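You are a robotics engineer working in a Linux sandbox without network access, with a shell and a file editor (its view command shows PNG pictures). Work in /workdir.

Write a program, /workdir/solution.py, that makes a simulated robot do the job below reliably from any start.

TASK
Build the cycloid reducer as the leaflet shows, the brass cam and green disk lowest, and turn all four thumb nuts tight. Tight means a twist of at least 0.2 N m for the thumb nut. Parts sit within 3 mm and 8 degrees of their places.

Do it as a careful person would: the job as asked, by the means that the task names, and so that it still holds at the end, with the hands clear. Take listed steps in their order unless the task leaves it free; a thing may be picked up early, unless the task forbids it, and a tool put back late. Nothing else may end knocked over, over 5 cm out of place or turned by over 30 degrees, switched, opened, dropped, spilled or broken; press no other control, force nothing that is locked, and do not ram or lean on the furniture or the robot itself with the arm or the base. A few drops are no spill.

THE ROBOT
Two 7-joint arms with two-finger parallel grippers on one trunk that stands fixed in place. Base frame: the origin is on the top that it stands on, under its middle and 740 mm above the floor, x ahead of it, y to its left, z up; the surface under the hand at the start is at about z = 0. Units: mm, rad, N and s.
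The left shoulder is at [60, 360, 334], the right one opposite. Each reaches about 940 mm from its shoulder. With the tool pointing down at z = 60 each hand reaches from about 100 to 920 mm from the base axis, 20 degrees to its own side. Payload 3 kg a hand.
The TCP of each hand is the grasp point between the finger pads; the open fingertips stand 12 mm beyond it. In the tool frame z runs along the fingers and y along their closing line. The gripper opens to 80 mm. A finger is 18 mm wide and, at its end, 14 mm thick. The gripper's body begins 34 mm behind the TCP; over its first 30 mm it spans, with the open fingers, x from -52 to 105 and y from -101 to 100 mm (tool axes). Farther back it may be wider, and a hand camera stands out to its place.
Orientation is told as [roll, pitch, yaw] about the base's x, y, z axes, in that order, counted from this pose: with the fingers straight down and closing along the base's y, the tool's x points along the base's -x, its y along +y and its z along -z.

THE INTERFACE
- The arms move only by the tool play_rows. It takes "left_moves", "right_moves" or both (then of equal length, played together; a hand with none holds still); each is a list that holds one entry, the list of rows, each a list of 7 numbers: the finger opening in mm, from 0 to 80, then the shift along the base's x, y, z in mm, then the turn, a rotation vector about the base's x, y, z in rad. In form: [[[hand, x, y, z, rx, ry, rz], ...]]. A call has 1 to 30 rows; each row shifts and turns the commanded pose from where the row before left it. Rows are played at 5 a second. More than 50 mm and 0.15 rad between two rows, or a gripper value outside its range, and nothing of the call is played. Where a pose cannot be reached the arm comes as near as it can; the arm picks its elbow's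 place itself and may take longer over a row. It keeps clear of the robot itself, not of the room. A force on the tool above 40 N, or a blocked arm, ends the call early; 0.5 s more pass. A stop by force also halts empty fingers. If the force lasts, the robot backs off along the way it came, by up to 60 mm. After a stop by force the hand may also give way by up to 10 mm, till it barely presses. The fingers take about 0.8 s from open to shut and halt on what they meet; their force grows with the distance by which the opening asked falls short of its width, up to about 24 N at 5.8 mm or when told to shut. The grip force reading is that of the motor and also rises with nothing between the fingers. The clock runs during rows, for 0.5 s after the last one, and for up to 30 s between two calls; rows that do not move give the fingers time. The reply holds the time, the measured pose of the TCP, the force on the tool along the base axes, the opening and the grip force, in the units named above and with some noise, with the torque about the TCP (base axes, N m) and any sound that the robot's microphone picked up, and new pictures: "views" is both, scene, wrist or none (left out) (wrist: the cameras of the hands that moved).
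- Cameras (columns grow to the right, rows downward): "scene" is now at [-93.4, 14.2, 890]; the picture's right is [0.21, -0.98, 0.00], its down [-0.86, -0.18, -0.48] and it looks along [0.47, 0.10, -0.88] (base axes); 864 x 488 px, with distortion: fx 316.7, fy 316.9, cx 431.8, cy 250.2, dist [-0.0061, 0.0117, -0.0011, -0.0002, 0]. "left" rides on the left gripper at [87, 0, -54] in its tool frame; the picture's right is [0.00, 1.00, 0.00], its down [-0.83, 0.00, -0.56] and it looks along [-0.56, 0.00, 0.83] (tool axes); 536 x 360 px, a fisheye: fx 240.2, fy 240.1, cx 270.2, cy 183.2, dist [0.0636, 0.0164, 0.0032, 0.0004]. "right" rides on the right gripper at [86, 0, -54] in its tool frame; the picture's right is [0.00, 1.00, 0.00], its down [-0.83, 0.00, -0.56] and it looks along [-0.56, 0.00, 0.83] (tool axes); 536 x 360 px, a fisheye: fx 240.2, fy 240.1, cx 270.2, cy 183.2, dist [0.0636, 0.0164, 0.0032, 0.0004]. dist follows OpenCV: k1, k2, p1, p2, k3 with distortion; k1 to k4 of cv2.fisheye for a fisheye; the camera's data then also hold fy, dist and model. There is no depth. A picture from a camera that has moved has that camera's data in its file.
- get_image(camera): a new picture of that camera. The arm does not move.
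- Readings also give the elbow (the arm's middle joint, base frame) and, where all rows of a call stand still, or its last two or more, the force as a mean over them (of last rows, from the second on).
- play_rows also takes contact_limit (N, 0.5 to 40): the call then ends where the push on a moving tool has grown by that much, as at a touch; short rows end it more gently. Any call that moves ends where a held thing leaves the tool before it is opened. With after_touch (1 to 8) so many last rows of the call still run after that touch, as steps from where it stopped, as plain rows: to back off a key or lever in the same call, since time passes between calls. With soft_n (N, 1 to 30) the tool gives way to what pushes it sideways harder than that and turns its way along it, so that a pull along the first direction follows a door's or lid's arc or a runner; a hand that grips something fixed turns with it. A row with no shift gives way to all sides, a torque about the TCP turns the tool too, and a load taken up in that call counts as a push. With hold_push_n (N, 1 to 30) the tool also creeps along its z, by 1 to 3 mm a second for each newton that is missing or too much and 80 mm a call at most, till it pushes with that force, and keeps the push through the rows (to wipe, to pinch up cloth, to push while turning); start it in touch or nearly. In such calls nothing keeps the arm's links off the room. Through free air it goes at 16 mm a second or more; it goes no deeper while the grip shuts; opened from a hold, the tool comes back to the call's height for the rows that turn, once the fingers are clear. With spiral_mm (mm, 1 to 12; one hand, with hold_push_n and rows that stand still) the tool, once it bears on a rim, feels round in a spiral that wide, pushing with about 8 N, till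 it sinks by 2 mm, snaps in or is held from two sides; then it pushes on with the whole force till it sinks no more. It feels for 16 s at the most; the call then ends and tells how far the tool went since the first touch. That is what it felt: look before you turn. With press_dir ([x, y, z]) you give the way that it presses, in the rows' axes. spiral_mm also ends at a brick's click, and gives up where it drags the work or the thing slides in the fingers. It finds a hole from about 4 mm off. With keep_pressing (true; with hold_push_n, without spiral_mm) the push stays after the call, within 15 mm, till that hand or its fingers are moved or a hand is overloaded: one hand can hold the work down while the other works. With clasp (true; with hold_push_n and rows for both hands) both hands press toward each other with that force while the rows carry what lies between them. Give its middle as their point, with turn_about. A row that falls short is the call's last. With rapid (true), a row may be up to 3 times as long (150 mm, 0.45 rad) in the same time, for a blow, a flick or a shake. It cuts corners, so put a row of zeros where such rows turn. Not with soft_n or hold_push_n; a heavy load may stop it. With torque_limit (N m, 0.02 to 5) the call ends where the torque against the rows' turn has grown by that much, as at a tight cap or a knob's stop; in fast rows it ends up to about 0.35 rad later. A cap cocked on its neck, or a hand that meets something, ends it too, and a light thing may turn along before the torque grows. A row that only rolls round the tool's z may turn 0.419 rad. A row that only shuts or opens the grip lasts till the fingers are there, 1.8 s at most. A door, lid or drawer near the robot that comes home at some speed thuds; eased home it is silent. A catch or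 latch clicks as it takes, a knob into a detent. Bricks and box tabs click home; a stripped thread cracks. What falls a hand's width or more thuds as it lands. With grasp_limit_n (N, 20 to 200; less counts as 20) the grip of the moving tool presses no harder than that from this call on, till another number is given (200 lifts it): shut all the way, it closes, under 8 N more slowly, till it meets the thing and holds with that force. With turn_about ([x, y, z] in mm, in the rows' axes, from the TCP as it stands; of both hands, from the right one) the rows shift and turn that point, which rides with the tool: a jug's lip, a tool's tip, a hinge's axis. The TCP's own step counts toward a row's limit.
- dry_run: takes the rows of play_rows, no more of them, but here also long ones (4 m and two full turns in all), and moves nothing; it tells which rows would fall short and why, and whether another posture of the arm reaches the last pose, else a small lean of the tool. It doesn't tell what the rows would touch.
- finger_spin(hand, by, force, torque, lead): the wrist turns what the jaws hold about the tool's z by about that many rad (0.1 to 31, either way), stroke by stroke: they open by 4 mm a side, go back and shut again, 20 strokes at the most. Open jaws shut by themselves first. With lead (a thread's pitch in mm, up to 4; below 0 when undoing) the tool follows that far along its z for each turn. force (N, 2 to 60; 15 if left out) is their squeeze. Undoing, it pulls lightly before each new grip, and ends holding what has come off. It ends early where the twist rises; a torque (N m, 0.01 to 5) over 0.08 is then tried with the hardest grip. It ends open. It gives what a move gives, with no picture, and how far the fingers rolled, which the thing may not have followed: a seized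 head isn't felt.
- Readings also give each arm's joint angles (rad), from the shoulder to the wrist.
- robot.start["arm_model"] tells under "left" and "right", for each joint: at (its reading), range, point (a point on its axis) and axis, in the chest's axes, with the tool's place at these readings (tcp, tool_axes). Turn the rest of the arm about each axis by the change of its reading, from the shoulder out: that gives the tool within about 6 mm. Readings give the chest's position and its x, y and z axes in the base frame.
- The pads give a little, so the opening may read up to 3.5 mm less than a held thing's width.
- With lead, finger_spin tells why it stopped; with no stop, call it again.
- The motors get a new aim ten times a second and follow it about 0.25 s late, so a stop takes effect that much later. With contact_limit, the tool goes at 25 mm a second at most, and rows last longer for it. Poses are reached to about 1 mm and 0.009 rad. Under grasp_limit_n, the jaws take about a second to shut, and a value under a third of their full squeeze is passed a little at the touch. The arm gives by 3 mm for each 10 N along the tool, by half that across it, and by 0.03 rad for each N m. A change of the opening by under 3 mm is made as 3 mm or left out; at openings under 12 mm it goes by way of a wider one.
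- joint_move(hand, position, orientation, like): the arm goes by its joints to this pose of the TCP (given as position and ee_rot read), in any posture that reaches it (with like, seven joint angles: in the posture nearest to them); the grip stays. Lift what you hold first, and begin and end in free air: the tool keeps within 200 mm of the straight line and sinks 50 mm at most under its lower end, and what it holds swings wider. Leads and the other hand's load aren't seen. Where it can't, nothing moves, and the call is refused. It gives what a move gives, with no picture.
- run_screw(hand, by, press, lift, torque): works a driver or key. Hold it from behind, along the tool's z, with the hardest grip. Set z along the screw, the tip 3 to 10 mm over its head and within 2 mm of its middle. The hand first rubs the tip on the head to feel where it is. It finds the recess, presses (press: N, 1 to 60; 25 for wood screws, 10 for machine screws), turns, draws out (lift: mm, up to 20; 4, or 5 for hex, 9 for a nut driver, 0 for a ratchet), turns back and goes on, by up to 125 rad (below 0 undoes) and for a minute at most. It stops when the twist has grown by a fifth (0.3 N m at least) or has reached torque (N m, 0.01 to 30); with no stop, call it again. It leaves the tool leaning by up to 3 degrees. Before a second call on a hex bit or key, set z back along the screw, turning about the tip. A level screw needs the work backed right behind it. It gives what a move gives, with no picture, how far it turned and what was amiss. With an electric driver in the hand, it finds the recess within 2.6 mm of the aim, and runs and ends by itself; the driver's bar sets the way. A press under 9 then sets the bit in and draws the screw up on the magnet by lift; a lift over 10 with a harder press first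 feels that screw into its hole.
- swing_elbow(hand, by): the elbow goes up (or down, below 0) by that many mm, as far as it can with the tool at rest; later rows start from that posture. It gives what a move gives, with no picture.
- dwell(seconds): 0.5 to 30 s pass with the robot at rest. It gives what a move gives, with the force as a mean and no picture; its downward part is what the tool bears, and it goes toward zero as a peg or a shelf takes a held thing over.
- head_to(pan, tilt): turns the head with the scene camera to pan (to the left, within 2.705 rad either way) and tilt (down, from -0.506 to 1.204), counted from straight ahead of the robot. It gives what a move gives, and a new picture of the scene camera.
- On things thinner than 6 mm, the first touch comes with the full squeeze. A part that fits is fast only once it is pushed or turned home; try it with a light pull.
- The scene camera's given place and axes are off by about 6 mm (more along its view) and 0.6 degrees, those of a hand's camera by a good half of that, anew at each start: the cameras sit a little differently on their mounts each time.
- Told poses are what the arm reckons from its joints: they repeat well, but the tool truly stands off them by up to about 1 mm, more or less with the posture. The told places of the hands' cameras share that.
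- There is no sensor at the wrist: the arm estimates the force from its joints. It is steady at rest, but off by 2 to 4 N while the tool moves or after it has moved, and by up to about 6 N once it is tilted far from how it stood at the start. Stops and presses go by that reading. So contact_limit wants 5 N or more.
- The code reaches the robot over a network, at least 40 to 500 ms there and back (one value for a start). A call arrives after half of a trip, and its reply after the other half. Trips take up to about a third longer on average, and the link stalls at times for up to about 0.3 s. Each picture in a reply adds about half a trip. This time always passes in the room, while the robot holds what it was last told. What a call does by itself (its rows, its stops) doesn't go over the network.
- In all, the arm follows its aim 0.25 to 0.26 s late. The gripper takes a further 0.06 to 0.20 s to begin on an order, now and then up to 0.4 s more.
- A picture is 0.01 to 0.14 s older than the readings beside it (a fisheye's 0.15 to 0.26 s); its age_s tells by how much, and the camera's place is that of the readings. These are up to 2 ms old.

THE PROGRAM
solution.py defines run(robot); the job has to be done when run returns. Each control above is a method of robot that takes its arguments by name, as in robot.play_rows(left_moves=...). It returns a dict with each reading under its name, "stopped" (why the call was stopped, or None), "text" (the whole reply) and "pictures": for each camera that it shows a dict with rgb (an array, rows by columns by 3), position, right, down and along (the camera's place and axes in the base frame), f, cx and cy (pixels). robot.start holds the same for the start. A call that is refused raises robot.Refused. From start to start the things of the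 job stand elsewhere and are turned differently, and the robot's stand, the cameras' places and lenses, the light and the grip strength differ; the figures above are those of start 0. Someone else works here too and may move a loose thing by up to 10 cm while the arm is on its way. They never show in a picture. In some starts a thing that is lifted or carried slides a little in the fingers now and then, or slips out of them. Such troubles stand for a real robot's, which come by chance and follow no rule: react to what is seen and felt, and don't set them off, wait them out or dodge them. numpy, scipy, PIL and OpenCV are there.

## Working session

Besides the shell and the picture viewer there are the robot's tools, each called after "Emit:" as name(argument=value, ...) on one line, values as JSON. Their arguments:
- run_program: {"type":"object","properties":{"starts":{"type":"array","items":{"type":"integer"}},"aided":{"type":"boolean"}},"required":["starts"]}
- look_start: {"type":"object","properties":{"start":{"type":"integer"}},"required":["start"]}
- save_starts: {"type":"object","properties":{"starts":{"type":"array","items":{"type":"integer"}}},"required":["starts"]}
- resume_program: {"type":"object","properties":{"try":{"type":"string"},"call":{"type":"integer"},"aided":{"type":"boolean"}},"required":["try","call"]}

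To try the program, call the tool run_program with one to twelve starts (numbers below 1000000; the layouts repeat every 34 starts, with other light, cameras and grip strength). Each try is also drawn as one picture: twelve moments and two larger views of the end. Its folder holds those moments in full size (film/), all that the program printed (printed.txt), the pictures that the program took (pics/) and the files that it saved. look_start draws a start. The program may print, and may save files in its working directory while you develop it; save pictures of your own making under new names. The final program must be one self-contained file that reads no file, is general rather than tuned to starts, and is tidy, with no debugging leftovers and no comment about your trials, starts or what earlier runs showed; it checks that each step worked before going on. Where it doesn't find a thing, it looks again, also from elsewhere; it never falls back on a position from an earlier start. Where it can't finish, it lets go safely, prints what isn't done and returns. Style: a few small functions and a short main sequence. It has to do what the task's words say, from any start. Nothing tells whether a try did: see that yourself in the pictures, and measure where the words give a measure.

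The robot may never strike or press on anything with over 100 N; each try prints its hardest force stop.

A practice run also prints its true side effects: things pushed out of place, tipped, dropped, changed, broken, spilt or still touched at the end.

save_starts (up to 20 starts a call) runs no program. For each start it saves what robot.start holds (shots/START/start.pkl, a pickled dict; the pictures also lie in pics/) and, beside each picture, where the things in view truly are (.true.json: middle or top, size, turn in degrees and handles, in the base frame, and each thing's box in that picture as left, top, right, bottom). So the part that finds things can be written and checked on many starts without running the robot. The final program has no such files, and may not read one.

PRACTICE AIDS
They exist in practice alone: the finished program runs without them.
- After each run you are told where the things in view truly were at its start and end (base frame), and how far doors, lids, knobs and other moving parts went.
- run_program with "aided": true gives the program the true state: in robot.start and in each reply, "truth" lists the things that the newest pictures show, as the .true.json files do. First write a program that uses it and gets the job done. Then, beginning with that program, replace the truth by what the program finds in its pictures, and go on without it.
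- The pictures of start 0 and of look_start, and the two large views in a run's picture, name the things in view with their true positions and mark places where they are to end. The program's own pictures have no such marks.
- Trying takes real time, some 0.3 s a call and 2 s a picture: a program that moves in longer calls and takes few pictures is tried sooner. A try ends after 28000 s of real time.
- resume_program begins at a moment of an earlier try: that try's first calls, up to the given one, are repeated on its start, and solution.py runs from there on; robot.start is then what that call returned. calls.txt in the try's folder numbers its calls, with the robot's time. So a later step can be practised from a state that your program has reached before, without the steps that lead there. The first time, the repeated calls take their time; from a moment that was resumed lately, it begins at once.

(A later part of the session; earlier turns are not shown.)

```bash
cd /workdir/dev; cat p1_model.py p2_vision.py
```

```text
"""Builds the cycloid reducer of the leaflet with two arms. Lengths are in mm, poses are 4 x 4 matrices."""
from collections import Counter, namedtuple
from contextlib import suppress
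from copy import copy
from functools import cached_property, lru_cache, partial
from itertools import product

import cv2
import numpy as np
from numpy import cos, pi, sin
from numpy.linalg import inv, norm
from scipy.ndimage import label, maximum_filter
from scipy.optimize import least_squares
from scipy.spatial import cKDTree
from scipy.spatial.transform import Rotation


class Failed(Exception):
    """A step did not work out, but may at another go."""


class Stuck(Exception):
    """The job can't be finished."""


# ---------------------------------------------------------------- poses

def pose(x=0.0, y=0.0, z=0.0, yaw=0.0, pitch=0.0, roll=0.0):
    T = np.eye(4)
    T[:3, :3] = Rotation.from_euler("xyz", (roll, pitch, yaw)).as_matrix()
    T[:3, 3] = x, y, z
    return T


def motion(step):
    """The pose that shifts by step[:3] and turns by the rotation vector step[3:]."""
    T = np.eye(4)
    T[:3, :3] = Rotation.from_rotvec(step[3:]).as_matrix()
    T[:3, 3] = step[:3]
    return T


def step_of(T):
    return np.r_[T[:3, 3], Rotation.from_matrix(T[:3, :3]).as_rotvec()]


def step_between(A, B):
    """Shift and turn from pose A to pose B, along the robot's axes."""
    return np.r_[B[:3, 3] - A[:3, 3], Rotation.from_matrix(B[:3, :3] @ A[:3, :3].T).as_rotvec()]


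def apply(T, points):
    return points @ T[:3, :3].T + T[:3, 3]


def each(poses, points):
    return points @ poses[:, :3, :3].transpose(0, 2, 1) + poses[:, None, :3, 3]


def raised(T, height):
    return pose(z=height) @ T


def yaw_of(T):
    return np.arctan2(T[1, 0], T[0, 0])


def apart(A, B):
    """Distance of two poses as seen from above."""
    return norm(A[:2, 3] - B[:2, 3])


def unit(vector):
    return vector / norm(vector)


def wrap(angle, period=2 * pi):
    return (angle + period / 2) % period - period / 2


def grid(*axes):
    return np.stack(np.meshgrid(*axes, indexing="ij"), -1).reshape(-1, len(axes))


DOWN = np.diag([-1.0, 1.0, -1.0, 1.0])  # the tool's axes with the fingers straight down


# ---------------------------------------------------------------- shapes
# A plane figure is a function of (x, y): the distance to its outline, below zero inside.

def disc(radius, x0=0.0):
    return lambda x, y: np.hypot(x - x0, y) - radius


def slab(half_x, half_y, corner=0.0, x0=0.0):
    def figure(x, y):
        a, b = abs(x - x0) - half_x + corner, abs(y) - half_y + corner
        return np.hypot(np.maximum(a, 0), np.maximum(b, 0)) + np.minimum(np.maximum(a, b), 0) - corner
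    return figure


def around(count, figure, phase=0.0):
    """The figure repeated count times round the origin."""
    def repeated(x, y):
        radius, angle = np.hypot(x, y), wrap(np.arctan2(y, x) - phase, 2 * pi / count)
        return figure(radius * cos(angle), radius * sin(angle))
    return repeated


def lobes(mean, *heights, count, phase=0.0):
    def figure(x, y):
        angle = count * (np.arctan2(y, x) - phase)
        return np.hypot(x, y) - mean - sum(h * cos((k + 1) * angle) for k, h in enumerate(heights))
    return figure


def union(*figures):
    return lambda x, y: np.minimum.reduce([f(x, y) for f in figures])


def cut(figure, *holes):
    return lambda x, y: np.maximum(figure(x, y), -union(*holes)(x, y))


def keyed(radius, flat, x0=0.0, side=1):
    """A circle with a flat on its +x (side 1) or -x (side -1) side."""
    return lambda x, y: np.maximum(np.hypot(x - x0, y) - radius, side * (x - x0) - flat)


@lru_cache(None)
def outline(figure, radius):
    """Points about 1 mm apart on the figure's outline, their normals and the index of each one's successor."""
    line = np.arange(-radius - 1, radius + 1, 0.25)
    inside = (figure(line[None], line[:, None]) < 0).astype(np.uint8)
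    loops = [line[c[::4, 0]] for c in cv2.findContours(inside, cv2.RETR_LIST, cv2.CHAIN_APPROX_NONE)[0]]
    starts = np.cumsum([0] + [len(loop) for loop in loops])
    successor = np.concatenate([np.roll(np.arange(a, b), -1) for a, b in zip(starts, starts[1:])])
    xy = np.vstack(loops)
    for _ in range(3):
        value = figure(*xy.T)
        slope = np.stack([figure(*(xy + d).T) - figure(*(xy - d).T) for d in np.eye(2) * 0.01], 1) / 0.02
        xy = xy - slope * (value / np.maximum((slope ** 2).sum(1), 0.25))[:, None]
    return xy, slope / np.maximum(norm(slope, axis=1, keepdims=True), 1e-6), successor


Layer = namedtuple("Layer", "figure bottom top upper_chamfer lower_chamfer", defaults=(0, 0))


class Shape:
    """A stack of layers that looks the same after a turn by `period` (0: after any turn)."""

    def __init__(self, radius, period, *layers, face=0):
        self.radius, self.period, self.layers = radius, period, [Layer(*layer) for layer in layers]
        self.height, self.face, self.turn = max(layer.top for layer in self.layers), self.layers[face], np.eye(4)

    def hides(self, points, eye):
        """Which of the points cannot be seen from the eye through this shape."""
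        distance = norm(eye - points, axis=1)
        rays = (eye - points) / distance[:, None]
        rise = np.where(abs(rays[:, 2]) < 1e-6, 1e-6, rays[:, 2])
        hidden = np.zeros(len(points), bool)
        for figure, z0, z1, upper, lower in self.layers:
            a, b = np.sort([np.clip((z - points[:, 2]) / rise, 0, distance) for z in (z0 + 0.1, z1 - 0.1)], 0)
            along = a[:, None] + np.minimum(b - a, 100 + z1 - z0)[:, None] * np.linspace(0, 1, 12)
            x, y, z = (points[:, k, None] + along * rays[:, k, None] for k in range(3))
            inset = np.maximum(np.maximum(upper - z1 + z, lower - z + z0), 0)
            hidden |= (a != b) & ((figure(x, y) + inset).min(1) < -0.15)
        return hidden

    def edges(self, eye):
        """Points and tangents of the edges that face the eye."""
        points, tangents = [], []
        for figure, z0, z1, upper, lower in self.layers:
            xy, normal, successor = outline(figure, self.radius)
            wall, over, under = ((eye[:2] - xy) * normal).sum(1), eye[2] - z1, z0 - eye[2]
            tall = wall * (z1 - z0) > 1.2e-2 * (((eye[:2] - xy) ** 2).sum(1) + over ** 2)
            rings = [(upper, z1, (wall < 0) | tall | (upper > 0) if over > 0 else wall + over * (upper > 0) > 0),
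                     (lower, z0, (under > 0) | (wall + under * (lower > 0) > 0))]
            rings += [(0, z1 - upper, tall | (wall < 0) & (wall + over > 0))] * bool(upper)
            rings += [(0, z0 + lower, wall > 0)] * bool(lower)
            for inset, z, seen in rings:
                points.append(np.c_[xy - inset * normal, 0 * wall + z][seen])
                tangents.append(np.c_[-normal[:, 1], normal[:, 0], 0 * wall][seen])
            for corner in xy[(wall > 0) != (wall[successor] > 0)]:
                points.append(grid(corner[:1], corner[1:], np.arange(z0 + 2, z1 - 1.5)))
                tangents.append(np.tile([0.0, 0.0, 1.0], (len(points[-1]), 1)))
        return np.vstack(points), np.vstack(tangents)

    @cached_property
    def surface(self):
        """Points a few mm apart on the walls and top faces."""
        points = []
        for figure, z0, z1, _, _ in self.layers:
            rim = outline(figure, self.radius)[0][::2 + self.radius // 50]
            face = grid(*[np.arange(-self.radius, self.radius, 7.0)] * 2)
            face = face[figure(*face.T) < 0]
            points += [np.c_[rim, np.full(len(rim), z)] for z in np.linspace(z1, z0, 2 + int(z1 - z0) // 12)]
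            points.append(np.c_[face, np.full(len(face), z1)])
        return np.vstack(points)

    @cached_property
    def core(self):
        """Points just inside the outline of the face, at half its height."""
        rim, normal, _ = outline(self.face.figure, self.radius)
        return np.c_[rim - 2 * normal, np.full(len(rim), (self.face.bottom + self.face.top) / 2)]

    def turns(self, step):
        """Angles about a step apart that cover all the ways in which the shape can look."""
        return np.linspace(-self.period / 2, self.period / 2, int(self.period / step) + 1, endpoint=False)

    def equivalents(self, T):
        """The poses in which the shape looks as it does at T."""
        count = round(2 * pi / self.period) if self.period else 32
        return [T @ pose(yaw=2 * pi * k / count) for k in range(count)]


class Tipped(Shape):
    """A shape that is tipped over into the pose `turn`; its layers tell roughly how it looks from above."""

    def __init__(self, shape, turn, radius, period, *layers):
        super().__init__(radius, period, *layers)
        self.shape, self.turn, self.surface = shape, turn, apply(turn, shape.surface)
        self.height = self.surface[:, 2].max()

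    def hides(self, points, eye):
        return self.shape.hides(apply(inv(self.turn), points), apply(inv(self.turn), eye))

    def edges(self, eye):
        points, tangents = self.shape.edges(apply(inv(self.turn), eye))
        return apply(self.turn, points), tangents @ self.turn[:3, :3].T


PLATE_TOP, RING_RADIUS, POST_RADIUS, THROW, LAYER = 78.0, 56.0, 80.6, 3.0, 9.0
LOBE = 2 * pi / 7


def cam_shape(flat_side):
    """A cam; its x axis points from the bore to its middle."""
    return Shape(15, 2 * pi, (cut(disc(14.7), keyed(5.25, 3.5, -THROW, flat_side)), 0, LAYER))


def disk_shape(lobe_phase):
    """A lobed disk; its x axis points at one of the seven holes."""
    rim = lobes(46.3, 2.9, -0.2, count=7, phase=lobe_phase)
    return Shape(50, LOBE, (cut(rim, disc(15.2), around(7, disc(9.3, 29))), 0, LAYER))


def rack_pegs(x, y):
    return np.hypot(abs(abs(x) - 49.6) - 24.8, abs(y) - 25.8) - 3


BASE = Shape(100, pi / 2,
             (slab(69.3, 69.3, 12), 70, PLATE_TOP),
             (around(8, disc(3.9, RING_RADIUS)), PLATE_TOP, 100.5, 1.5),
             (around(4, disc(6.4, POST_RADIUS), pi / 4), PLATE_TOP, 102.3),
             (around(4, disc(2.85, POST_RADIUS), pi / 4), 102.3, 123.5))
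SHAFT = Shape(6, 2 * pi, (lambda x, y: keyed(4.95, 3.1)(y, x), PLATE_TOP, 94.5, 1.1))  # its flat faces +y
ROLLER = Shape(9, 0, (cut(disc(9), disc(4.25)), 0, 22, 1.05, 1.05))

SHAPES = {
    "roller": ROLLER,
    "lying roller": Tipped(ROLLER, pose(-11, 0, 9, pitch=pi / 2), 14, pi, (slab(11, 9.5), 0, 12)),
    "brass cam": cam_shape(-1),
    "green disk": disk_shape(LOBE / 2),
    "steel cam": cam_shape(1),
    "yellow disk": disk_shape(0),
    "flange": Shape(37, LOBE, (around(7, disc(5.95, 29)), 0, 16.5, 0, 1.5), (disc(36.9), 16.5, 22, 0.7),
                    (disc(19.9), 22, 49.5, 2), face=1),
    "bearing": Shape(26, 0, (cut(disc(25.7), disc(20.35)), 0, 12, 1.35)),
    "cover": Shape(90, pi / 2, (cut(union(disc(35.65), around(4, slab(64.25, 8.8, 8.8)),
                                          around(4, slab(88.8, 8.8, 8.8), pi / 4)),
                                    disc(26.5), around(4, disc(3.5, POST_RADIUS), pi / 4)), 0, 7.7)),
    "nut": Shape(13, pi / 5, (cut(lobes(12.35, 0.45, count=10), disc(3.3)), 0, 12)),
    "rack": Shape(112, pi, (slab(98.7, 49.5), 0, 6), (rack_pegs, 6, 14)),
    "leaflet": Tipped(Shape(212, pi, (slab(148.5, 210), -1, 0)), pose(pitch=-pi / 3) @ pose(148.5), 212, 0.8,
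                      (slab(4, 210, 0, 4), 0, 6), (slab(150, 210, 0, 150), 0, 257)),
    "base": Shape(100, pi, (slab(62, 84), 0, 8), (slab(52, 55), 8, 70), *BASE.layers, *SHAFT.layers),
    "mast": Shape(95, 0, (disc(48), 0, 46), (disc(33), 46, 85), (slab(81, 25, 5, -9), 85, 102), (disc(21, -3), 102, 400)),
    "arm": Shape(160, 0, (slab(95, 98, 20, -60), 0, 20), (disc(72), 0, 55), (disc(62), 55, 400)),
    "leeway": Shape(84, 0, (cut(disc(82), disc(62)), 0, 400)),  # the robot lets no hand come nearer to an arm's foot
}

# Hue (degrees), saturation and brightness (the table's is 110), each from and to.
WHITE, GREY = (0, 360, 0, 0.28, 80, 999), (0, 360, 0, 0.35, 0, 999)
YELLOW, TABLE = (31, 62, 0.22, 1, 55, 999), (8, 33, 0.25, 0.62, 30, 999)
PAINTS = {
    "roller": WHITE, "lying roller": WHITE, "leaflet": WHITE, "brass cam": YELLOW, "yellow disk": YELLOW,
    "steel cam": (0, 360, 0, 0.22, 55, 999), "green disk": (110, 170, 0.25, 1, 30, 999),
    "flange": (195, 240, 0.4, 1, 20, 999), "bearing": (0, 360, 0, 0.3, 0, 999), "cover": (-15, 12, 0.45, 1, 60, 999),
    "nut": (0, 360, 0, 0.28, 0, 85), "rack": (0, 360, 0, 0.2, 80, 999),
}


class Thing:
    """Something of a known kind at a pose."""

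    def __init__(self, kind, T):
        self.kind, self.pose, self.shape, self.part = kind, T, SHAPES[kind], kind.replace("lying ", "")

    @property
    def points(self):
        return apply(self.pose, self.shape.surface)

    @property
    def middle(self):
        return self.pose[:3, 3] + self.pose[:3, 2] * self.shape.height / 2

    @property
    def flat(self):
        return self.pose[2, 2] > 0.9995

    def floor(self, T):
        """The height of the highest face of this thing that lies below the pose T."""
        x, y, z = apply(inv(self.pose), T[:3, 3])
        return max([0] + [self.pose[2, 3] + top for figure, _, top, _, _ in self.shape.layers if top < z and figure(x, y) < 0])

    def clashes(self, other):
        """Tells whether the other thing would reach into this one."""
        x, y, z = apply(inv(self.pose) @ other.pose, other.shape.core).T
        return any(((figure(x, y) < -1) & (bottom < z) & (z < top)).any() for figure, bottom, top, _, _ in self.shape.layers)


def hand_boxes(width, shut_to=80):
    """The hand as boxes (lower corner, upper corner) in the tool frame; the first six are the fingers."""
    w, v = width / 2, min(width, shut_to) / 2
    return np.array([[(-9, v, -6), (9, w + 14, 12)], [(-9, -w - 14, -6), (9, -v, 12)],
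                     [(-11, v + 5, -14), (11, w + 20, -6)], [(-11, -w - 20, -14), (11, -v - 5, -6)],
                     [(-11, v + 5, -35), (11, w + 26, -14)], [(-11, -w - 26, -35), (11, -v - 5, -14)],
                     [(-21, -103, -135), (21, 103, -34)], [(-53, -17, -82), (-21, 17, -44)],
                     [(72, -16, -84), (112, 16, -47)], [(21, -8, -100), (72, 8, -68)],
                     [(-44, -32, -300), (44, 32, -90)]], float)


# ---------------------------------------------------------------- fitting shapes to pictures

FREE = 3, 3, 3, 0.1, 0.1, 0.1  # how far a guess may be off for a thing that does not lie flat


def camera_pose(picture):
    T = np.eye(4)
    T[:3] = np.column_stack([picture[key] for key in ("right", "down", "along", "position")])
    return T


def slope_products(tones):
    """The products xx, xy and yy of the image's slopes, summed over the colours."""
    dx, dy = (cv2.Sobel(tones, cv2.CV_32F, *d, scale=0.125) for d in ((1, 0), (0, 1)))
    return cv2.merge([cv2.transform(a * b, np.ones((1, 3))) for a, b in ((dx, dx), (dx, dy), (dy, dy))])


def painted(rgb, paint):
    """Where the colours lie within the paint's range."""
    hue, saturation, brightness = cv2.split(cv2.cvtColor(np.maximum(rgb, 0), cv2.COLOR_RGB2HSV))
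    return (((hue - paint[0]) % 360 <= paint[1] - paint[0]) & (paint[2] <= saturation) & (saturation <= paint[3])
            & (paint[4] <= brightness) & (brightness <= paint[5]))


class View:
    """A picture and its camera; for a hand camera also the hand, its pose and its opening."""

    def __init__(self, picture, hand=None):
        self.picture, self.hand, self.told = picture, hand, camera_pose(picture)
        rgb = np.array(picture["rgb"], np.float32)
        rgb *= np.clip(110 / np.median(np.r_[rgb[painted(rgb, TABLE), 0], 110]), 0.6, 1.6)
        self.tones = np.sqrt(rgb + 8)
        if hand:
            self.tool, self.width = self.told @ inv(hand.told_mount), hand.width

    @property
    def pose(self):
        return self.tool @ self.hand.mount if self.hand else self.told

    def in_hand(self):
        """This view with the tool frame in place of the robot's."""
        view = copy(self)
        view.tool = np.eye(4)
        return view

    def project(self, points):
        p, k = self.picture, self.picture["dist"]
        x, y, z = np.moveaxis(apply(inv(self.pose), points), -1, 0)
        off_axis = np.hypot(x, y) + 1e-9
        if p["model"] == "fisheye":
            angle = np.arctan2(off_axis, z)
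            scale = angle * np.polyval([*k[::-1], 1], angle ** 2) / off_axis
        else:
            z = np.maximum(z, 1.0)
            scale = np.polyval([k[1], k[0], 1], (off_axis / z) ** 2) / z
        return np.stack([p["f"] * x * scale + p["cx"], p["fy"] * y * scale + p["cy"]], -1)

    def shows(self, points, things=()):
        """Which points lie in the picture, hidden neither by the hand nor by the things."""
        uv, (rows, columns) = self.project(points), self.tones.shape[:2]
        seen = ((uv > 4) & (uv < (columns - 5, rows - 5))).all(1)
        if self.hand:
            seen &= norm(uv - (self.picture["cx"], self.picture["cy"]), axis=1) < 0.52 * columns
            eye = self.hand.mount[:3, 3]
            rays = apply(inv(self.tool), points) - eye + 1e-9
            for low, high in hand_boxes(self.width)[:7]:
                a, b = (low - 0.7 - eye) / rays, (high + 0.7 - eye) / rays
                enter = np.minimum(a, b).max(1)
                seen &= ~((enter < np.maximum(a, b).min(1)) & (enter > 0) & (enter < 1))
        for thing in things:
            near = seen & (self.off_sight(points, thing) < np.hypot(thing.shape.radius, thing.shape.height / 2))
            if near.any():
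                seen[near] = ~self.hidden(points[near], thing.shape, thing.pose)
        return seen

    def off_sight(self, points, thing):
        """How far the middle of the thing lies from the lines of sight through the points."""
        rays = points - self.pose[:3, 3]
        return norm(np.cross(rays, thing.middle - self.pose[:3, 3]), axis=-1) / norm(rays, axis=-1)

    def share(self, thing, others):
        """The share of the thing that lies open to this view."""
        return self.shows(thing.points[::1 + len(thing.shape.surface) // 60], others).mean()

    def hidden(self, points, shape, T):
        return shape.hides(apply(inv(T), points), apply(inv(T), self.pose[:3, 3]))

    def edges(self, shape, T, others=()):
        """The shape's visible edge points and tangents, in its own frame."""
        points, tangents = shape.edges(apply(inv(T), self.pose[:3, 3]))
        seen = self.shows(apply(T, points), others) & ~self.hidden(apply(T, points), shape, T)
        return points[seen], tangents[seen]

    def normals(self, points, tangents, T):
        uv = self.project(apply(T, points))
        along = self.project(apply(T, points + 0.05 * tangents)) - uv
        return uv, along[:, ::-1] * (1, -1) / (norm(along, axis=1, keepdims=True) + 1e-9)


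def sample(image, uv):
    uv = np.asarray(uv, np.float32)
    return cv2.remap(image, uv[..., 0], uv[..., 1], cv2.INTER_LINEAR)


def nearest_edges(view, uv, normal, reach):
    """For each point the offset (pixels) along its normal to the likeliest edge, and that edge's contrast."""
    offsets = np.arange(-reach - 1.5, reach + 1.6, 0.5)
    lines = uv[:, None] + offsets[:, None] * normal[:, None]
    along = (normal[:, ::-1] * (1, -1))[:, None]
    profile = sum(sample(view.tones, lines + k * along) for k in (-1, 0, 1)) / 3
    contrast = norm(profile[:, 2:] - profile[:, :-2], axis=-1)
    before, here, after = contrast[:, :-2], contrast[:, 1:-1], contrast[:, 2:]
    merit = (here > before) * (here >= after) * np.sqrt(here) * np.exp(-0.5 * (offsets[2:-2] / reach) ** 2)
    best = np.arange(len(uv)), merit.argmax(1)
    a, b, c = before[best], here[best], after[best]
    return offsets[2:-2][best[1]] + 0.25 * (a - c) / np.minimum(a - 2 * b + c, -1e-6), b * (merit[best] > 0)


def edge_terms(view, points, tangents, T, reach):
    """Normal equations for the step of T that lays the edges on the picture's, and which edges match already."""
    if len(points) == 0:
        return np.zeros((6, 6)), np.zeros(6), np.zeros(0, bool)
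    uv, normal = view.normals(points, tangents, T)
    offset, contrast = nearest_edges(view, uv, normal, reach)
    slope = np.stack([((view.project(apply(T, points + d)) - uv) * normal).sum(1) for d in np.eye(3) * 0.01], 1) / 0.01
    jacobian = np.c_[slope, np.cross(points, slope)]
    weight = np.clip(contrast - 0.2, 0, 1) / (1 + (offset / (0.4 * reach)) ** 2) ** 2
    return jacobian.T @ (jacobian * weight[:, None]), jacobian.T @ (weight * offset), \
        (abs(offset) < 0.9) & (contrast > 0.3)


def fit(shape, guess, views, spread, others=(), reaches=(4, 3, 2, 1.5, 1.5)):
    """The pose near guess (within spread: three shifts, three turns) that fits the views, and the matching share."""
    T, stiffness = guess, 1 / np.square(spread)
    for reach in reaches:
        terms = [edge_terms(view, *view.edges(shape, T, others), T, reach) for view in views]
        pull = sum(t[1] for t in terms) - stiffness * step_of(inv(guess) @ T)
        T = T @ motion(np.linalg.solve(sum(t[0] for t in terms) + np.diag(stiffness), pull))
    matches = np.concatenate([t[2] for t in terms])
    return T, matches.sum() / max(len(matches), 25)


@lru_cache(3)
def blurred_slopes(view, blur):
    return cv2.GaussianBlur(slope_products(view.tones), (0, 0), blur)


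def edge_support(view, points, tangents, poses, blur):
    """For each of the poses, how strongly the picture shows edges where these would lie (0 to 1)."""
    if len(points) == 0:
        return np.zeros(len(poses))
    if len(poses) > 500:
        return np.concatenate([edge_support(view, points, tangents, poses[k:k + 500], blur) for k in range(0, len(poses), 500)])
    thin = 1 + len(points) // 400
    points, tangents, poses = points[::thin], tangents[::thin], np.asarray(poses)
    uv, ahead = (view.project(each(poses, p)) for p in (points, points + 0.05 * tangents))
    tx, ty = np.moveaxis(ahead - uv, -1, 0)
    xx, xy, yy = np.moveaxis(sample(blurred_slopes(view, blur), uv), -1, 0)
    across = (xx * ty * ty - 2 * xy * tx * ty + yy * tx * tx) / (tx * tx + ty * ty + 1e-12)
    return ((2 * across - xx - yy) / (xx + yy + 0.15)).mean(1)


def best_pose(shape, poses, views, others=(), blur=1.0):
    """Of poses that lie close together, the one whose edges the views support most."""
    middle = poses[len(poses) // 2]
    support = sum(edge_support(view, *view.edges(shape, middle, others), poses, blur) for view in views)
    return poses[int(np.argmax(support))]


def best_of(shape, poses, views, others=()):
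    """Of poses in which different edges show, the one whose edges the views support most."""
    def support(T, view):
        points, tangents = view.edges(shape, T, others)
        return edge_support(view, points, tangents, [T], 0.8)[0] * len(points)
    return max(poses, key=lambda T: sum(support(T, view) for view in views))


def tilted_pose(kind, middle, tilt, views, others):
    """The pose near a point, and tilted about so much, that fits the views best; and how well it does."""
    shape, random = SHAPES[kind], np.random.default_rng(0)
    centre = pose(z=-shape.height / 2)
    masks = [cv2.blur(cv2.dilate(np.float32(painted(view.tones ** 2 - 8, PAINTS[kind])), np.ones((9, 9))), (5, 5)) for view in views]

    def shifted(T, span, blur):
        poses, support = np.tile(T @ centre, (125, 1, 1)), 0
        poses[:, :3, 3] += grid(*[np.linspace(-span, span, 5)] * 3)
        for view, mask in zip(views, masks):
            points, tangents = (part[::1 + len(part) // 100] for part in view.edges(shape, T @ centre, others))
            if len(points):
                support += edge_support(view, points, tangents, poses, blur) + sample(mask, view.project(each(poses, points))).mean(1) / 2
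        return np.max(support), poses[np.argmax(support)] @ inv(centre)

    poses = [pose(*middle, yaw, tilt) @ pose(yaw=random.uniform(-pi, pi)) for yaw in np.linspace(-pi, pi, 36)]
    for span, blur, turn in ((10, 3, 0.08), (5, 2, 0.12), (2.5, 1.5, 0.07)):
        poses = [T @ motion(random.normal(0, (0, 0, 0, turn, turn, turn * 40 / shape.radius))) for T in poses for _ in range(3)]
        poses = [T for _, T in sorted((shifted(T, span, blur) for T in poses), key=lambda found: -found[0])[:12]]
    return max((fit(shape, T @ centre, views, FREE, others) for T in poses[:4]), key=lambda found: found[1])


def nearby(T, shift, shift_step, turn=0.0, turn_step=1.0):
    """Poses round T: shifted along its x and y, turned about its z."""
    shifts, turns = (np.linspace(-a, a, 2 * int(round(a / b)) + 1) for a, b in ((shift, shift_step), (turn, turn_step)))
    return [T @ pose(x, y, 0, yaw) for x, y, yaw in grid(shifts, shifts, turns)]


def pad_edges(width):
    """Points and tangents of the finger pads' clear edges, in the tool frame."""
    corners = np.array([(8.9, 0.5, 10.3), (8.9, 9.2, 10.3), (8.9, 9.4, -4.7), (8.9, 8.2, -4.9), (-8.9, 8.4, -4.7),
                        (-8.9, 0.3, -4.6)]) + (0, width / 2, 0)
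    shares = np.linspace(0.15, 0.85, 12)[:, None]
    sides = [(corners[k] * (1, s, 1), corners[k + 1] * (1, s, 1)) for k in (0, 1, 3, 4) for s in (1, -1)]
    return (np.vstack([a + shares * (b - a) for a, b in sides]),
            np.vstack([np.tile((b - a) / norm(b - a), (len(shares), 1)) for a, b in sides]))


# ---------------------------------------------------------------- finding things on the table

class Chart:
    """Pictures laid on level planes over the table, the nearest one counting most."""

    def __init__(self, views, things, cell):
        self.views, self.things, self.cell, self.planes = views, things, cell, {}
        eyes = np.array([view.pose[:2, 3] for view in views])
        corners = np.clip([eyes.min(0) - 500, eyes.max(0) + 500], (-90, -1000), (850, 1000)).T
        self.xs, self.ys = (a + cell * np.arange((b - a) / cell // 5 * 5) for a, b in corners)

    def plane(self, z):
        """The colours at this height, and the edges there as cosine and sine of their doubled direction."""
        if z not in self.planes:
            xs, ys, size = self.xs[2::5], self.ys[2::5], (len(self.ys), len(self.xs))
            points, total = grid(xs, ys, [z]), np.full((*size[::-1], 6), 1e-9, np.float32)
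            for view in self.views:
                distance = norm(points - view.pose[:3, 3], axis=1)
                weight = (distance < 2.1 * view.pose[2, 3]) * (300 / np.maximum(distance, 250)) ** 4
                weight[weight > 0] *= view.shows(points[weight > 0], self.things)
                weight = cv2.GaussianBlur(np.float32(weight).reshape(len(xs), -1), (3, 3), 0.5) ** 2 / (weight.max() + 1e-9)
                tones = sample(view.tones, cv2.resize(np.float32(view.project(points)).reshape(len(xs), -1, 2), size))
                yy, xy, xx = cv2.split(cv2.GaussianBlur(slope_products(tones), (0, 0), 0.8))
                layers = cv2.merge([tones, (xx - yy) / (xx + yy + 0.08), 2 * xy / (xx + yy + 0.08), np.ones_like(xx)])
                total += cv2.resize(weight, size)[..., None] * layers
            self.planes[z] = np.float16(total[..., :5] / total[..., 5:])
        return np.float32(self.planes[z][..., :3]) ** 2 - 8, *np.float32(np.moveaxis(self.planes[z][..., 3:], 2, 0))

    def likely(self, shape, paint, floor=0, lenience=0):
        """Scores and poses at which the outline and the paint of the shape's face show, the likeliest first."""
        (colours, cosines, sines), figure = self.plane(round((floor + shape.face.top) / 3) * 3), shape.face.figure
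        inside, half = np.float32(painted(colours, paint)), int(shape.radius / self.cell) + 2
        offsets, score, yaws = self.cell * grid(*[np.arange(-half, half + 1)] * 2), 0 * inside, 0 * inside
        for yaw in shape.turns(3 / shape.radius):
            turn = pose(yaw=yaw)[:2, :2]
            xy, normal = (part @ turn.T for part in outline(figure, shape.radius)[:2])
            kernels = np.zeros((3, 2 * half + 1, 2 * half + 1), np.float32)
            np.add.at(kernels[:2], (slice(None), *(np.round(xy / self.cell).astype(int) + half).T),
                      np.array([normal[:, 0] ** 2 - normal[:, 1] ** 2, 2 * normal.prod(1)]) / len(xy))
            kernels[2].flat = unit(figure(*(offsets @ turn).T) < -1) ** 2
            a, b, share = (cv2.filter2D(image, -1, kernel, borderType=cv2.BORDER_CONSTANT)
                           for image, kernel in zip((cosines, sines, inside), kernels))
            yaws[(a + b + lenience) * share > score] = yaw
            score = np.maximum(score, (a + b + lenience) * share)
        peaks = sorted(np.argwhere((score == maximum_filter(score, 9)) & (score > 0.2)), key=lambda at: -score[tuple(at)])
        return [(score[i, j], pose(self.xs[i], self.ys[j], 0, yaws[i, j])) for i, j in peaks]

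    def table_edges(self):
        """The x of the table's far edge and the y of its right edge."""
        patches = label(cv2.blur(np.float32(painted(self.plane(6)[0], TABLE)), (7, 7)) > 0.8)[0]
        i, j = np.nonzero(patches == 1 + np.bincount(patches.ravel())[1:].argmax())
        return self.xs[i.max()] + 3 * self.cell, self.ys[j.min()] - 3 * self.cell


def best_views(views, thing, others, count=3):
    """The nearest views that show most of the thing."""
    merit = [view.share(thing, others) / norm(view.pose[:3, 3] - thing.pose[:3, 3]) for view in views]
    return [views[k] for k in np.argsort(merit)[::-1][:count] if merit[k] >= 0.5 * max(merit)]
```

```bash
cd /workdir/dev; cat p3_hand.py p4_plan.py
```

```text
# ---------------------------------------------------------------- moving

def rows_along(poses, width, pace):
    """Rows that lead through the poses, each at most pace mm long."""
    rows = []
    for A, B in zip(poses, poses[1:]):
        step = step_between(A, B)
        count = int(max(1, np.ceil(norm(step[:3]) / pace), np.ceil(norm(step[3:]) / 0.14)))
        rows += [[float(width), *(step / count).tolist()]] * count
    return rows


class Hand:
    """One arm with its gripper and camera. `goal` is its commanded pose, `load` what it holds, in the tool frame."""

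    def __init__(self, robot, side):
        self.robot, self.side, self.reading, self.aim = robot, side, robot.start, 80.0
        self.load, self.load_views = None, []
        self.model = robot.start["arm_model"][side]
        self.model_tool = pose(*np.add(self.model["tcp"], robot.start["chest position"]))
        self.model_tool[:3, :3] = np.transpose(self.model["tool_axes"])
        self.told_mount = inv(self.model_tool) @ camera_pose(robot.start["pictures"][side])
        self.mount, self.goal = self.told_mount.copy(), self.tool
        self.axis_points = np.add(self.model["point"], robot.start["chest position"])
        self.shoulder = self.axis_points[0, :2]
        self.easy_twist = -np.mean(self.model["range"][6]) * round(np.dot(self.model["axis"][6], self.model_tool[:3, 2]))
        self.home = pose(500, self.shoulder[1], 560) @ DOWN

    @property
    def tool(self):
        return pose(*self.read("position"), *self.read("ee_rot")[::-1]) @ DOWN

    @property
    def width(self):
        return self.read("gripper_width")

    @property
    def askew(self):
        """How far the elbow is from its place over the line from shoulder to wrist."""
        return norm(self.read("elbow") - arm_line(self, self.tool)[0][-1])

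    def read(self, name):
        return self.reading[f"{self.side}_{name}"]

    def play(self, rows, **options):
        """Plays the rows; tells why they were stopped, if they were."""
        for first in range(0, len(rows), 30):
            self.reading = self.robot.play_rows(**{f"{self.side}_moves": [rows[first:first + 30]]}, **options)
            stopped = self.reading["stopped"]
            if self.load and (self.width < 5 or "left the tool" in (stopped or "")):
                self.goal, self.load = self.tool, None
                raise Failed("the part slipped out of the fingers")
            if stopped:
                return stopped
        return None

    def rest(self, count):
        return [[float(self.aim), 0, 0, 0, 0, 0, 0]] * count

    def move(self, *poses, pace=40.0):
        """Moves through the poses in free air."""
        stopped = self.play(rows_along([self.goal, *poses], self.aim, pace) + self.rest(1))
        error = step_between(poses[-1], self.tool)
        if stopped or norm(error[:3]) > 5 or norm(error[3:]) > 0.05:
            self.goal = self.tool
            raise Failed(f"the {self.side} hand did not get to its place")
        self.goal = poses[-1]

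    def feel_to(self, goal, pace, force):
        """Moves straight to the goal, or until it touches something; tells whether it got there."""
        line = unit(step_between(self.goal, goal)[:3])
        stopped = self.play(rows_along([self.goal, goal], self.aim, pace) + self.rest(1), contact_limit=force)
        error = step_between(goal, self.tool)[:3]
        if "row's line" in (stopped or ""):
            self.goal = pose(*line * (line @ error)) @ goal
        else:
            self.goal = self.tool if stopped or norm(error) > 5 else goal
        return norm(error) < 2.5

    def press_in(self, reach):
        """Pushes down and feels round for the hole, so many mm wide."""
        self.play(self.rest(2), hold_push_n=10, spiral_mm=reach, press_dir=[0, 0, -1])
        self.goal = self.tool

    def grip(self, width):
        self.aim = width
        self.play(self.rest(4))

    def spin(self, angle, torque):
        """Screws on what is between the fingers; tells whether the twist rose to the torque."""
        self.reading = self.robot.finger_spin(hand=self.side, by=float(angle), force=15, torque=torque, lead=NUT_PITCH)
        self.goal = self.tool
        return "torque" in (self.reading["stopped"] or "")

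    def look(self):
        self.play(self.rest(2), views="wrist")
        return View(self.reading["pictures"][self.side], self)

    def reaches(self, poses):
        """Asks the robot whether the arm could follow these poses."""
        poses = [self.goal, *poses[::-1][::1 + len(poses) // 28][::-1]]
        rows = [[float(self.aim), *step_between(A, B).tolist()] for A, B in zip(poses, poses[1:])]
        return "fall short" not in self.robot.dry_run(**{f"{self.side}_moves": [rows]})["text"]

    def tool_at(self, joints):
        T = np.eye(4)
        for angle, point, axis in zip(joints - self.model["at"], self.axis_points, self.model["axis"]):
            T = T @ motion(np.r_[point, np.multiply(angle, axis)]) @ pose(*-point)
        return T @ self.model_tool

    def shift_joints(self, tool, like):
        """Goes by the joints to the tool pose, in the posture nearest to `like`; tells whether that went well."""
        turns = Rotation.from_matrix((tool @ DOWN)[:3, :3]).as_euler("xyz")
        with suppress(self.robot.Refused):
            self.reading = self.robot.joint_move(hand=self.side, position=tool[:3, 3].tolist(), orientation=turns.tolist(),
                                                 like=like.tolist())
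            self.goal = self.tool
            return not self.reading["stopped"]
        return False

    def easier(self, joints, tool, limit):
        """The joints, within the limit of the given ones, that reach the tool pose with elbow and wrist least askew."""
        low, high = np.clip([joints - limit, joints + limit], *np.transpose(self.model["range"]))
        return least_squares(lambda q: np.r_[step_between(self.tool_at(q), tool) * (0.1, 0.1, 0.1, 30, 30, 30), q[2], q[4] / 2],
                             np.clip(joints, low, high), bounds=(low, high)).x

    def straighten(self):
        """Brings an elbow that has wandered sideways back over the line from shoulder to wrist, little by little."""
        if self.askew > 150:
            with suppress(self.robot.Refused):
                self.reading = self.robot.swing_elbow(hand=self.side, by=200)
        tool, before = self.tool, np.inf
        for least in (0.25, 0.1, 0.1, 0.1, 0.1, 0.1):
            joints = np.array(self.read("joint angles"))
            better = self.easier(joints, tool, 0.45)
            if min(abs(better - joints).max(), abs(joints - before).max()) < least or not self.shift_joints(tool, better):
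                return
            before = joints

    def unwind(self):
        """Goes up as far as it can and then home by the joints, whatever the posture."""
        self.play(rows_along([self.goal, raised(self.goal, max(0, 400 - self.goal[2, 3]))], self.aim, 30), contact_limit=15)
        self.goal = self.tool
        if self.goal[2, 3] > 200:
            self.shift_joints(self.home, self.easier(np.array(self.model["at"]), self.home, 3))


def calibrate(hand, views, base):
    """Finds how the camera truly sits on the hand from its pads and views of the base; gives the base's pose."""
    shifts = [pose(*shift) for shift in grid(*[np.linspace(-10, 10, 17)] * 3)]
    support = sum(edge_support(v, *pad_edges(v.width), v.tool @ shifts, 1.5) for v in views[:2])
    hand.mount = inv(shifts[int(np.argmax(support))]) @ hand.mount
    sightings = []
    for view in views:
        base = best_pose(BASE, nearby(base, 12, 2, 0.09, 0.03), [view], blur=2)
        found, match = fit(BASE, base, [view], (5, 5, 5, 0.03, 0.03, 0.05), reaches=(7, 6, 5, 4, 3, 2, 1.5, 1.5))
        if match > 0.6:
            sightings.append((view.tool, inv(view.pose) @ found))
    if len(sightings) < 2:
        raise Failed("the base is not seen clearly")
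    for reach in (5, 3, 2, 2):
        terms = [edge_terms(v, *pad_edges(v.width), v.tool, reach) for v in views]
        stiffness = np.mean([t[0] for t in terms], 0) + 0.01 * np.eye(6)
        by_pads = np.linalg.solve(stiffness, np.mean([t[1] for t in terms], 0))

        def errors(x):
            mount, placed = inv(motion(x[:6])) @ hand.mount, base @ pose(*x[6:])
            steps = [step_of(inv(placed) @ tool @ mount @ seen) for tool, seen in sightings]
            return np.r_[np.ravel(steps / np.array([0.4, 0.4, 0.4, 0.0015, 0.0015, 0.001])),
                         np.linalg.cholesky(stiffness).T @ (x[:6] - by_pads)]

        x = least_squares(errors, np.zeros(10), loss="soft_l1", x_scale="jac").x
        hand.mount, base = inv(motion(x[:6])) @ hand.mount, base @ pose(*x[6:])
    return base


# ---------------------------------------------------------------- keeping clear

def polar(hand, tool):
    """A tool pose as radius, bearing and height about the arm's foot, the wrist's twist and the lean."""
    x, y = tool[:2, 3] - hand.shoulder
    bearing = np.arctan2(y, x)
    R = np.array([[cos(bearing), sin(bearing), 0], [-sin(bearing), cos(bearing), 0], [0, 0, 1]]) @ (tool @ DOWN)[:3, :3]
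    twist = np.arctan2(R[1, 0] - R[0, 1], R[0, 0] + R[1, 1]) - hand.easy_twist
    lean = np.array([-R[1, 2], R[0, 2]]) / np.sinc(np.arccos(min(R[2, 2], 1)) / pi)
    return np.array([np.hypot(x, y), bearing, tool[2, 3], wrap(twist), *lean])


def from_polar(hand, radius, bearing, z, twist, lean_x=0.0, lean_y=0.0):
    return (pose(*hand.shoulder, yaw=bearing) @ motion(np.array([radius, 0, z, lean_x, lean_y, 0]))
            @ pose(yaw=twist + hand.easy_twist) @ DOWN)


def arm_line(hand, tool):
    """Points along the arm from the top of the hand to the elbow, and how far the wrist is from the shoulder."""
    shoulder, top = np.array([*hand.shoulder, 334]), tool[:3, 3] - 207 * tool[:3, 2]
    inward = (shoulder - top) * (1, 1, 0)
    wrist = top + 88 * unit(inward - (inward @ tool[:3, 2]) * tool[:3, 2])
    stretch, ahead = norm(wrist - shoulder), unit(wrist - shoulder)
    along = np.clip((327 ** 2 - 393 ** 2 + stretch ** 2) / (2 * stretch), -327, 327)
    elbow = shoulder + along * ahead + np.sqrt(327 ** 2 - along ** 2) * unit((0, 0, 1) - ahead[2] * ahead)
    return np.vstack([top, np.linspace(wrist, elbow, 6)]), stretch


def above(hand, tool, height, back=0):
    """The pose so much higher and back along the tool; also farther out where the elbow would else fold too far."""
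    tool, outward = raised(tool, height) @ pose(z=-back), pose(*2 * unit(tool[:2, 3] - hand.shoulder))
    while arm_line(hand, tool)[1] < 250:
        tool = outward @ tool
    return tool


def viewpoint(hand, target, distance, twist, lean):
    """The tool pose from which the hand's camera looks at the target point."""
    turned = from_polar(hand, 0, np.arctan2(*(target[:2] - hand.shoulder)[::-1]), 0, twist, 0, lean)
    return pose(*(target - apply(turned @ hand.mount, np.array([0, 0, distance])))) @ turned


def extent(boxes, tool):
    """The least and the greatest coordinates of each of the boxes that ride on the tool."""
    reach = boxes[:, :, None] * tool[:3, :3]
    return reach.min(1).sum(-1) + tool[:3, 3], reach.max(1).sum(-1) + tool[:3, 3]


NEAR, FAR = 25, 90  # how far back along the tool the hand stops to look on its way to a part


class Room:
    """What the arms keep clear of: things, the table, and the walls beyond it (at an x) and to its right (at a y)."""

    def __init__(self, things, walls):
        self.points, self.walls = np.vstack([thing.points for thing in things]), walls
        self.tall = cKDTree(self.points[self.points[:, 2] > 60])

    def clearance(self, hand, tool, boxes):
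        """The least distance (up to 20) of the arm and of the boxes in the tool frame from anything."""
        (low, high), arm = extent(boxes, tool), arm_line(hand, tool)[0]
        if low[:, 2].min() < 0.5:
            return low[:, 2].min()
        least = min(20, low[6:, 2].min(), arm[:, 2].min() - 65, self.tall.query(arm, distance_upper_bound=80)[0].min() - 55,
                    self.walls[0] - max(high[:, 0].max(), arm[:, 0].max() + 70),
                    min(low[:, 1].min(), arm[:, 1].min() - 70) - self.walls[1])
        local = (self.points - tool[:3, 3]) @ tool[:3, :3]
        local = local[((local > boxes[:, 0].min(0) - 20) & (local < boxes[:, 1].max(0) + 20)).all(1)][:, None]
        beyond = np.maximum(boxes[:, 0] - local, local - boxes[:, 1])
        return (norm(np.maximum(beyond, 0), axis=2) + np.minimum(beyond.max(2), 0)).min(initial=least)

    def strain(self, hand, tool, boxes, rise=0):
        """How awkward it is to come in along the tool and then down by `rise` to the pose; infinite if impossible."""
        arms, stretches = zip(*(arm_line(hand, raised(tool, height)) for height in (0, rise)))
        twist, sideways = abs(polar(hand, tool)[3:5])
        bend = (unit(arms[0][1] - arms[0][-1]) - tool[:3, 2])[:2] @ unit(tool[:2, 3] - hand.shoulder)  # of the wrist
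        if min(stretches) < 243 or max(stretches) > 705 or twist > 2.6 or bend < 0.05:
            return np.inf
        room = self.clearance(hand, tool, boxes)
        for back in (0, NEAR, 55, FAR) if rise else ():
            room = room if room < 1 else min(room, self.clearance(hand, above(hand, tool, rise, back), boxes))
        if room < 1:
            return np.inf
        sight = np.linspace(apply(above(hand, tool, rise, NEAR), hand.mount[:3, 3]), tool[:3, 3], 40)[:28]
        blind = self.tall.query(sight, distance_upper_bound=9)[0].min() < 5
        crowding = max(0, 210 - norm(arms[0][:2, :2] - hand.shoulder * (1, -1), axis=1).min())  # of the other arm
        cramp = max(0, 7 - room) + 3 / room + max(0, 300 - min(stretches), max(stretches) - 620) / 20 + crowding / 5
        return cramp + twist / 2 + 10 * max(0, twist - 2.3, 0.3 - bend) + 3 * sideways + 5 * blind

    def is_free(self, hand, tool):
        """Tells whether the hand and its load have plenty of room at this pose."""
        boxes = hand_boxes(max(hand.aim, hand.width), 0)
        if hand.load:
            boxes = np.vstack([boxes, [(hand.load.points.min(0), hand.load.points.max(0))]])
        return self.clearance(hand, tool, boxes) > 14

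    def route(self, hand, goal):
        """Poses that lead round the arm's foot to the goal, higher up or farther ahead where something is in the way."""
        ways_out = [[T] + [above(hand, T, 0, back) for back in range(15, 121, 15)] for T in (hand.goal, goal)]
        doors = [next((T for T in way if self.is_free(hand, T)), way[0]) for way in ways_out]
        ends = np.array([polar(hand, T) for T in doors])
        count = int(np.max(abs(ends[1] - ends[0]) / (45, 45 / ends[:, 0].max(), 45, 0.13, 0.13, 0.13))) + 2
        for bulge in (0, 60, 120, 200):
            way = [pose(bulge * sin(pi * k / (count - 1))) @ from_polar(hand, *place)
                   for k, place in enumerate(np.linspace(*ends, count))]
            lifts = [next((lift for lift in range(0, 300, 15) if self.is_free(hand, above(hand, T, lift))), None) for T in way]
            if None not in lifts[1:-1]:
                lifts = maximum_filter([lift or 0 for lift in lifts], 3)
                way = [doors[0], *(above(hand, T, lift) for T, lift in zip(way, lifts)), doors[1], goal]
                return [B for A, B in zip([hand.goal] + way, way) if norm(step_between(A, B)) > 1e-3] or [goal]
        return None


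# ---------------------------------------------------------------- grips and seats

# Where the jaws close (in the part's frame), how they may lean, how far down the part they reach, its width there,
# their opening, and how far off their middle they begin, so that one of them drags the part out of a corner.
Grip = namedtuple("Grip", "sites pitches depth width opening drag", defaults=(0,))
KEYED = ("brass cam", "steel cam", "flange")  # round to grip, but not to seat
LEANS, MORE_LEANS = (0, 0.25, -0.25, 0.5, 0.7, 0.9), np.arange(-0.48, 1.0, 0.12)
STEEP_LEANS = -0.6, -0.72, -0.84, 1.1, 1.25, 1.4, 1.6  # for a part that has fallen on its side


def dragging(sites, depth, width):
    return [Grip(sites, MORE_LEANS, depth, width, 80, side * (36 - width / 2)) for side in (1, -1)]


def round_grips(kind, depth, width):
    def sites(step, *shifts):
        return [pose(yaw=yaw) @ pose(shift) for yaw in np.arange(0, SHAPES[kind].period or 0.2, step) for shift in shifts]
    cramped = sites(0.1, 0, 3, -3, 5.5, -5.5)
    return [Grip(sites(0.2, 0), LEANS, depth, width, width + 13), Grip(cramped, MORE_LEANS, depth, width, width + 8),
            *dragging(sites(0.1, 0, 3, -3), depth, width), Grip(cramped, STEEP_LEANS, min(depth, 14), width, width + 13)]


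def wall_grips(lobe):
    """One finger in a disk's bore, the other on a lobe of its rim."""
    sites = [pose(yaw=lobe) @ pose(30.6, yaw=yaw) for yaw in (pi / 2, -pi / 2)]
    return [Grip(sites, (0,), 4, 36, 46), Grip(sites, (0.4, -0.4, 0.55, 0.7, 0.85), 7, 36.3, 46)]


# The first grip of a kind is for seating it; the others get it out of cramped places.
GRIPS = {
    "roller": round_grips("roller", 14, 18),
    "lying roller": [Grip([pose(3)], (0.87, 0.8), 16.5, 18, 31),  # leans enough to stand it up
                     Grip([pose(3)], (0, 0.3, -0.3, 0.6), 16.5, 18, 31),
                     Grip([pose(x) for x in (0, 4, -4)], MORE_LEANS, 13.5, 18, 28),
                     Grip([pose(yaw=pi / 2)], MORE_LEANS, 14, 22, 32),
                     *dragging([pose(x) for x in (0, 4, -4)], 13.5, 18), *dragging([pose(yaw=pi / 2)], 14, 22)],
    "brass cam": round_grips("brass cam", 6.5, 30), "steel cam": round_grips("steel cam", 6.5, 30),
    "green disk": wall_grips(LOBE / 2), "yellow disk": wall_grips(0),
    "flange": [*round_grips("flange", 18, 40),  # the last one is by its rim, for when its pins point up
               Grip([pose(0, 0, 49.5, yaw, pi) for yaw in np.arange(0, LOBE, 0.2)], LEANS, 25, 74, 80)],
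    "bearing": round_grips("bearing", 9, 52),
    "cover": [Grip([pose(53), pose(53, yaw=pi)], (0, 0.25, -0.25, 0.5), 6, 17, 24)],
    "nut": round_grips("nut", 9.5, 26),
}


def hold(kind, site, pitch, depth):
    """The part's pose in the tool frame when the hand takes it at the site, leaning by pitch about its closing line."""
    turned = pose(pitch=pitch) @ DOWN
    pad = apply(turned, grid(np.linspace(-9, 9, 19), [0], np.linspace(-5, 12, 18)))
    lowest = pad[:, 2].min()
    middle = pad[pad[:, 2] < lowest + depth, 0].mean()
    return inv(site @ pose(-middle, 0, SHAPES[kind].height - depth - lowest) @ turned)


# Places in the base's frame; the height above them at which a part is free, the opening that lets it go, and the
# height at which that is done, where the fingers have no room lower down.
Seat = namedtuple("Seat", "places free opening drop", defaults=(0,))
DISK_TURN = pi / 14  # the disks mesh with the rollers at this turn while the brass cam points along -y
NUT_START, NUT_DOWN, NUT_PITCH = 116.5, 110.0, 1.0
TIGHT = 0.2  # N m
SEATS = {
    "roller": Seat([pose(yaw=k * pi / 4) @ pose(RING_RADIUS, 0, PLATE_TOP) for k in range(8)], 25, 25, 2),
    "brass cam": Seat([pose(0, -THROW, PLATE_TOP, -pi / 2)], 20, 40),
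    "green disk": Seat([pose(0, -THROW, PLATE_TOP, DISK_TURN)], 25, 42, 14),
    "steel cam": Seat([pose(0, THROW, PLATE_TOP + LAYER, pi / 2)], 14, 38),
    "yellow disk": Seat([pose(0, THROW, PLATE_TOP + LAYER, DISK_TURN)], 16, 42, 6),
    "flange": Seat([pose(0, 0, 80, DISK_TURN)], 24, 52),
    "bearing": Seat([pose(0, 0, 102)], 31, 62),
    "cover": Seat([pose(0, 0, 102.5)], 29, 24),
    "nut": Seat([pose(yaw=(k + 0.5) * pi / 2) @ pose(POST_RADIUS, 0, NUT_START) for k in range(4)], 11, 38),
}
ORDER = [part for part, seat in SEATS.items() for _ in seat.places]
```

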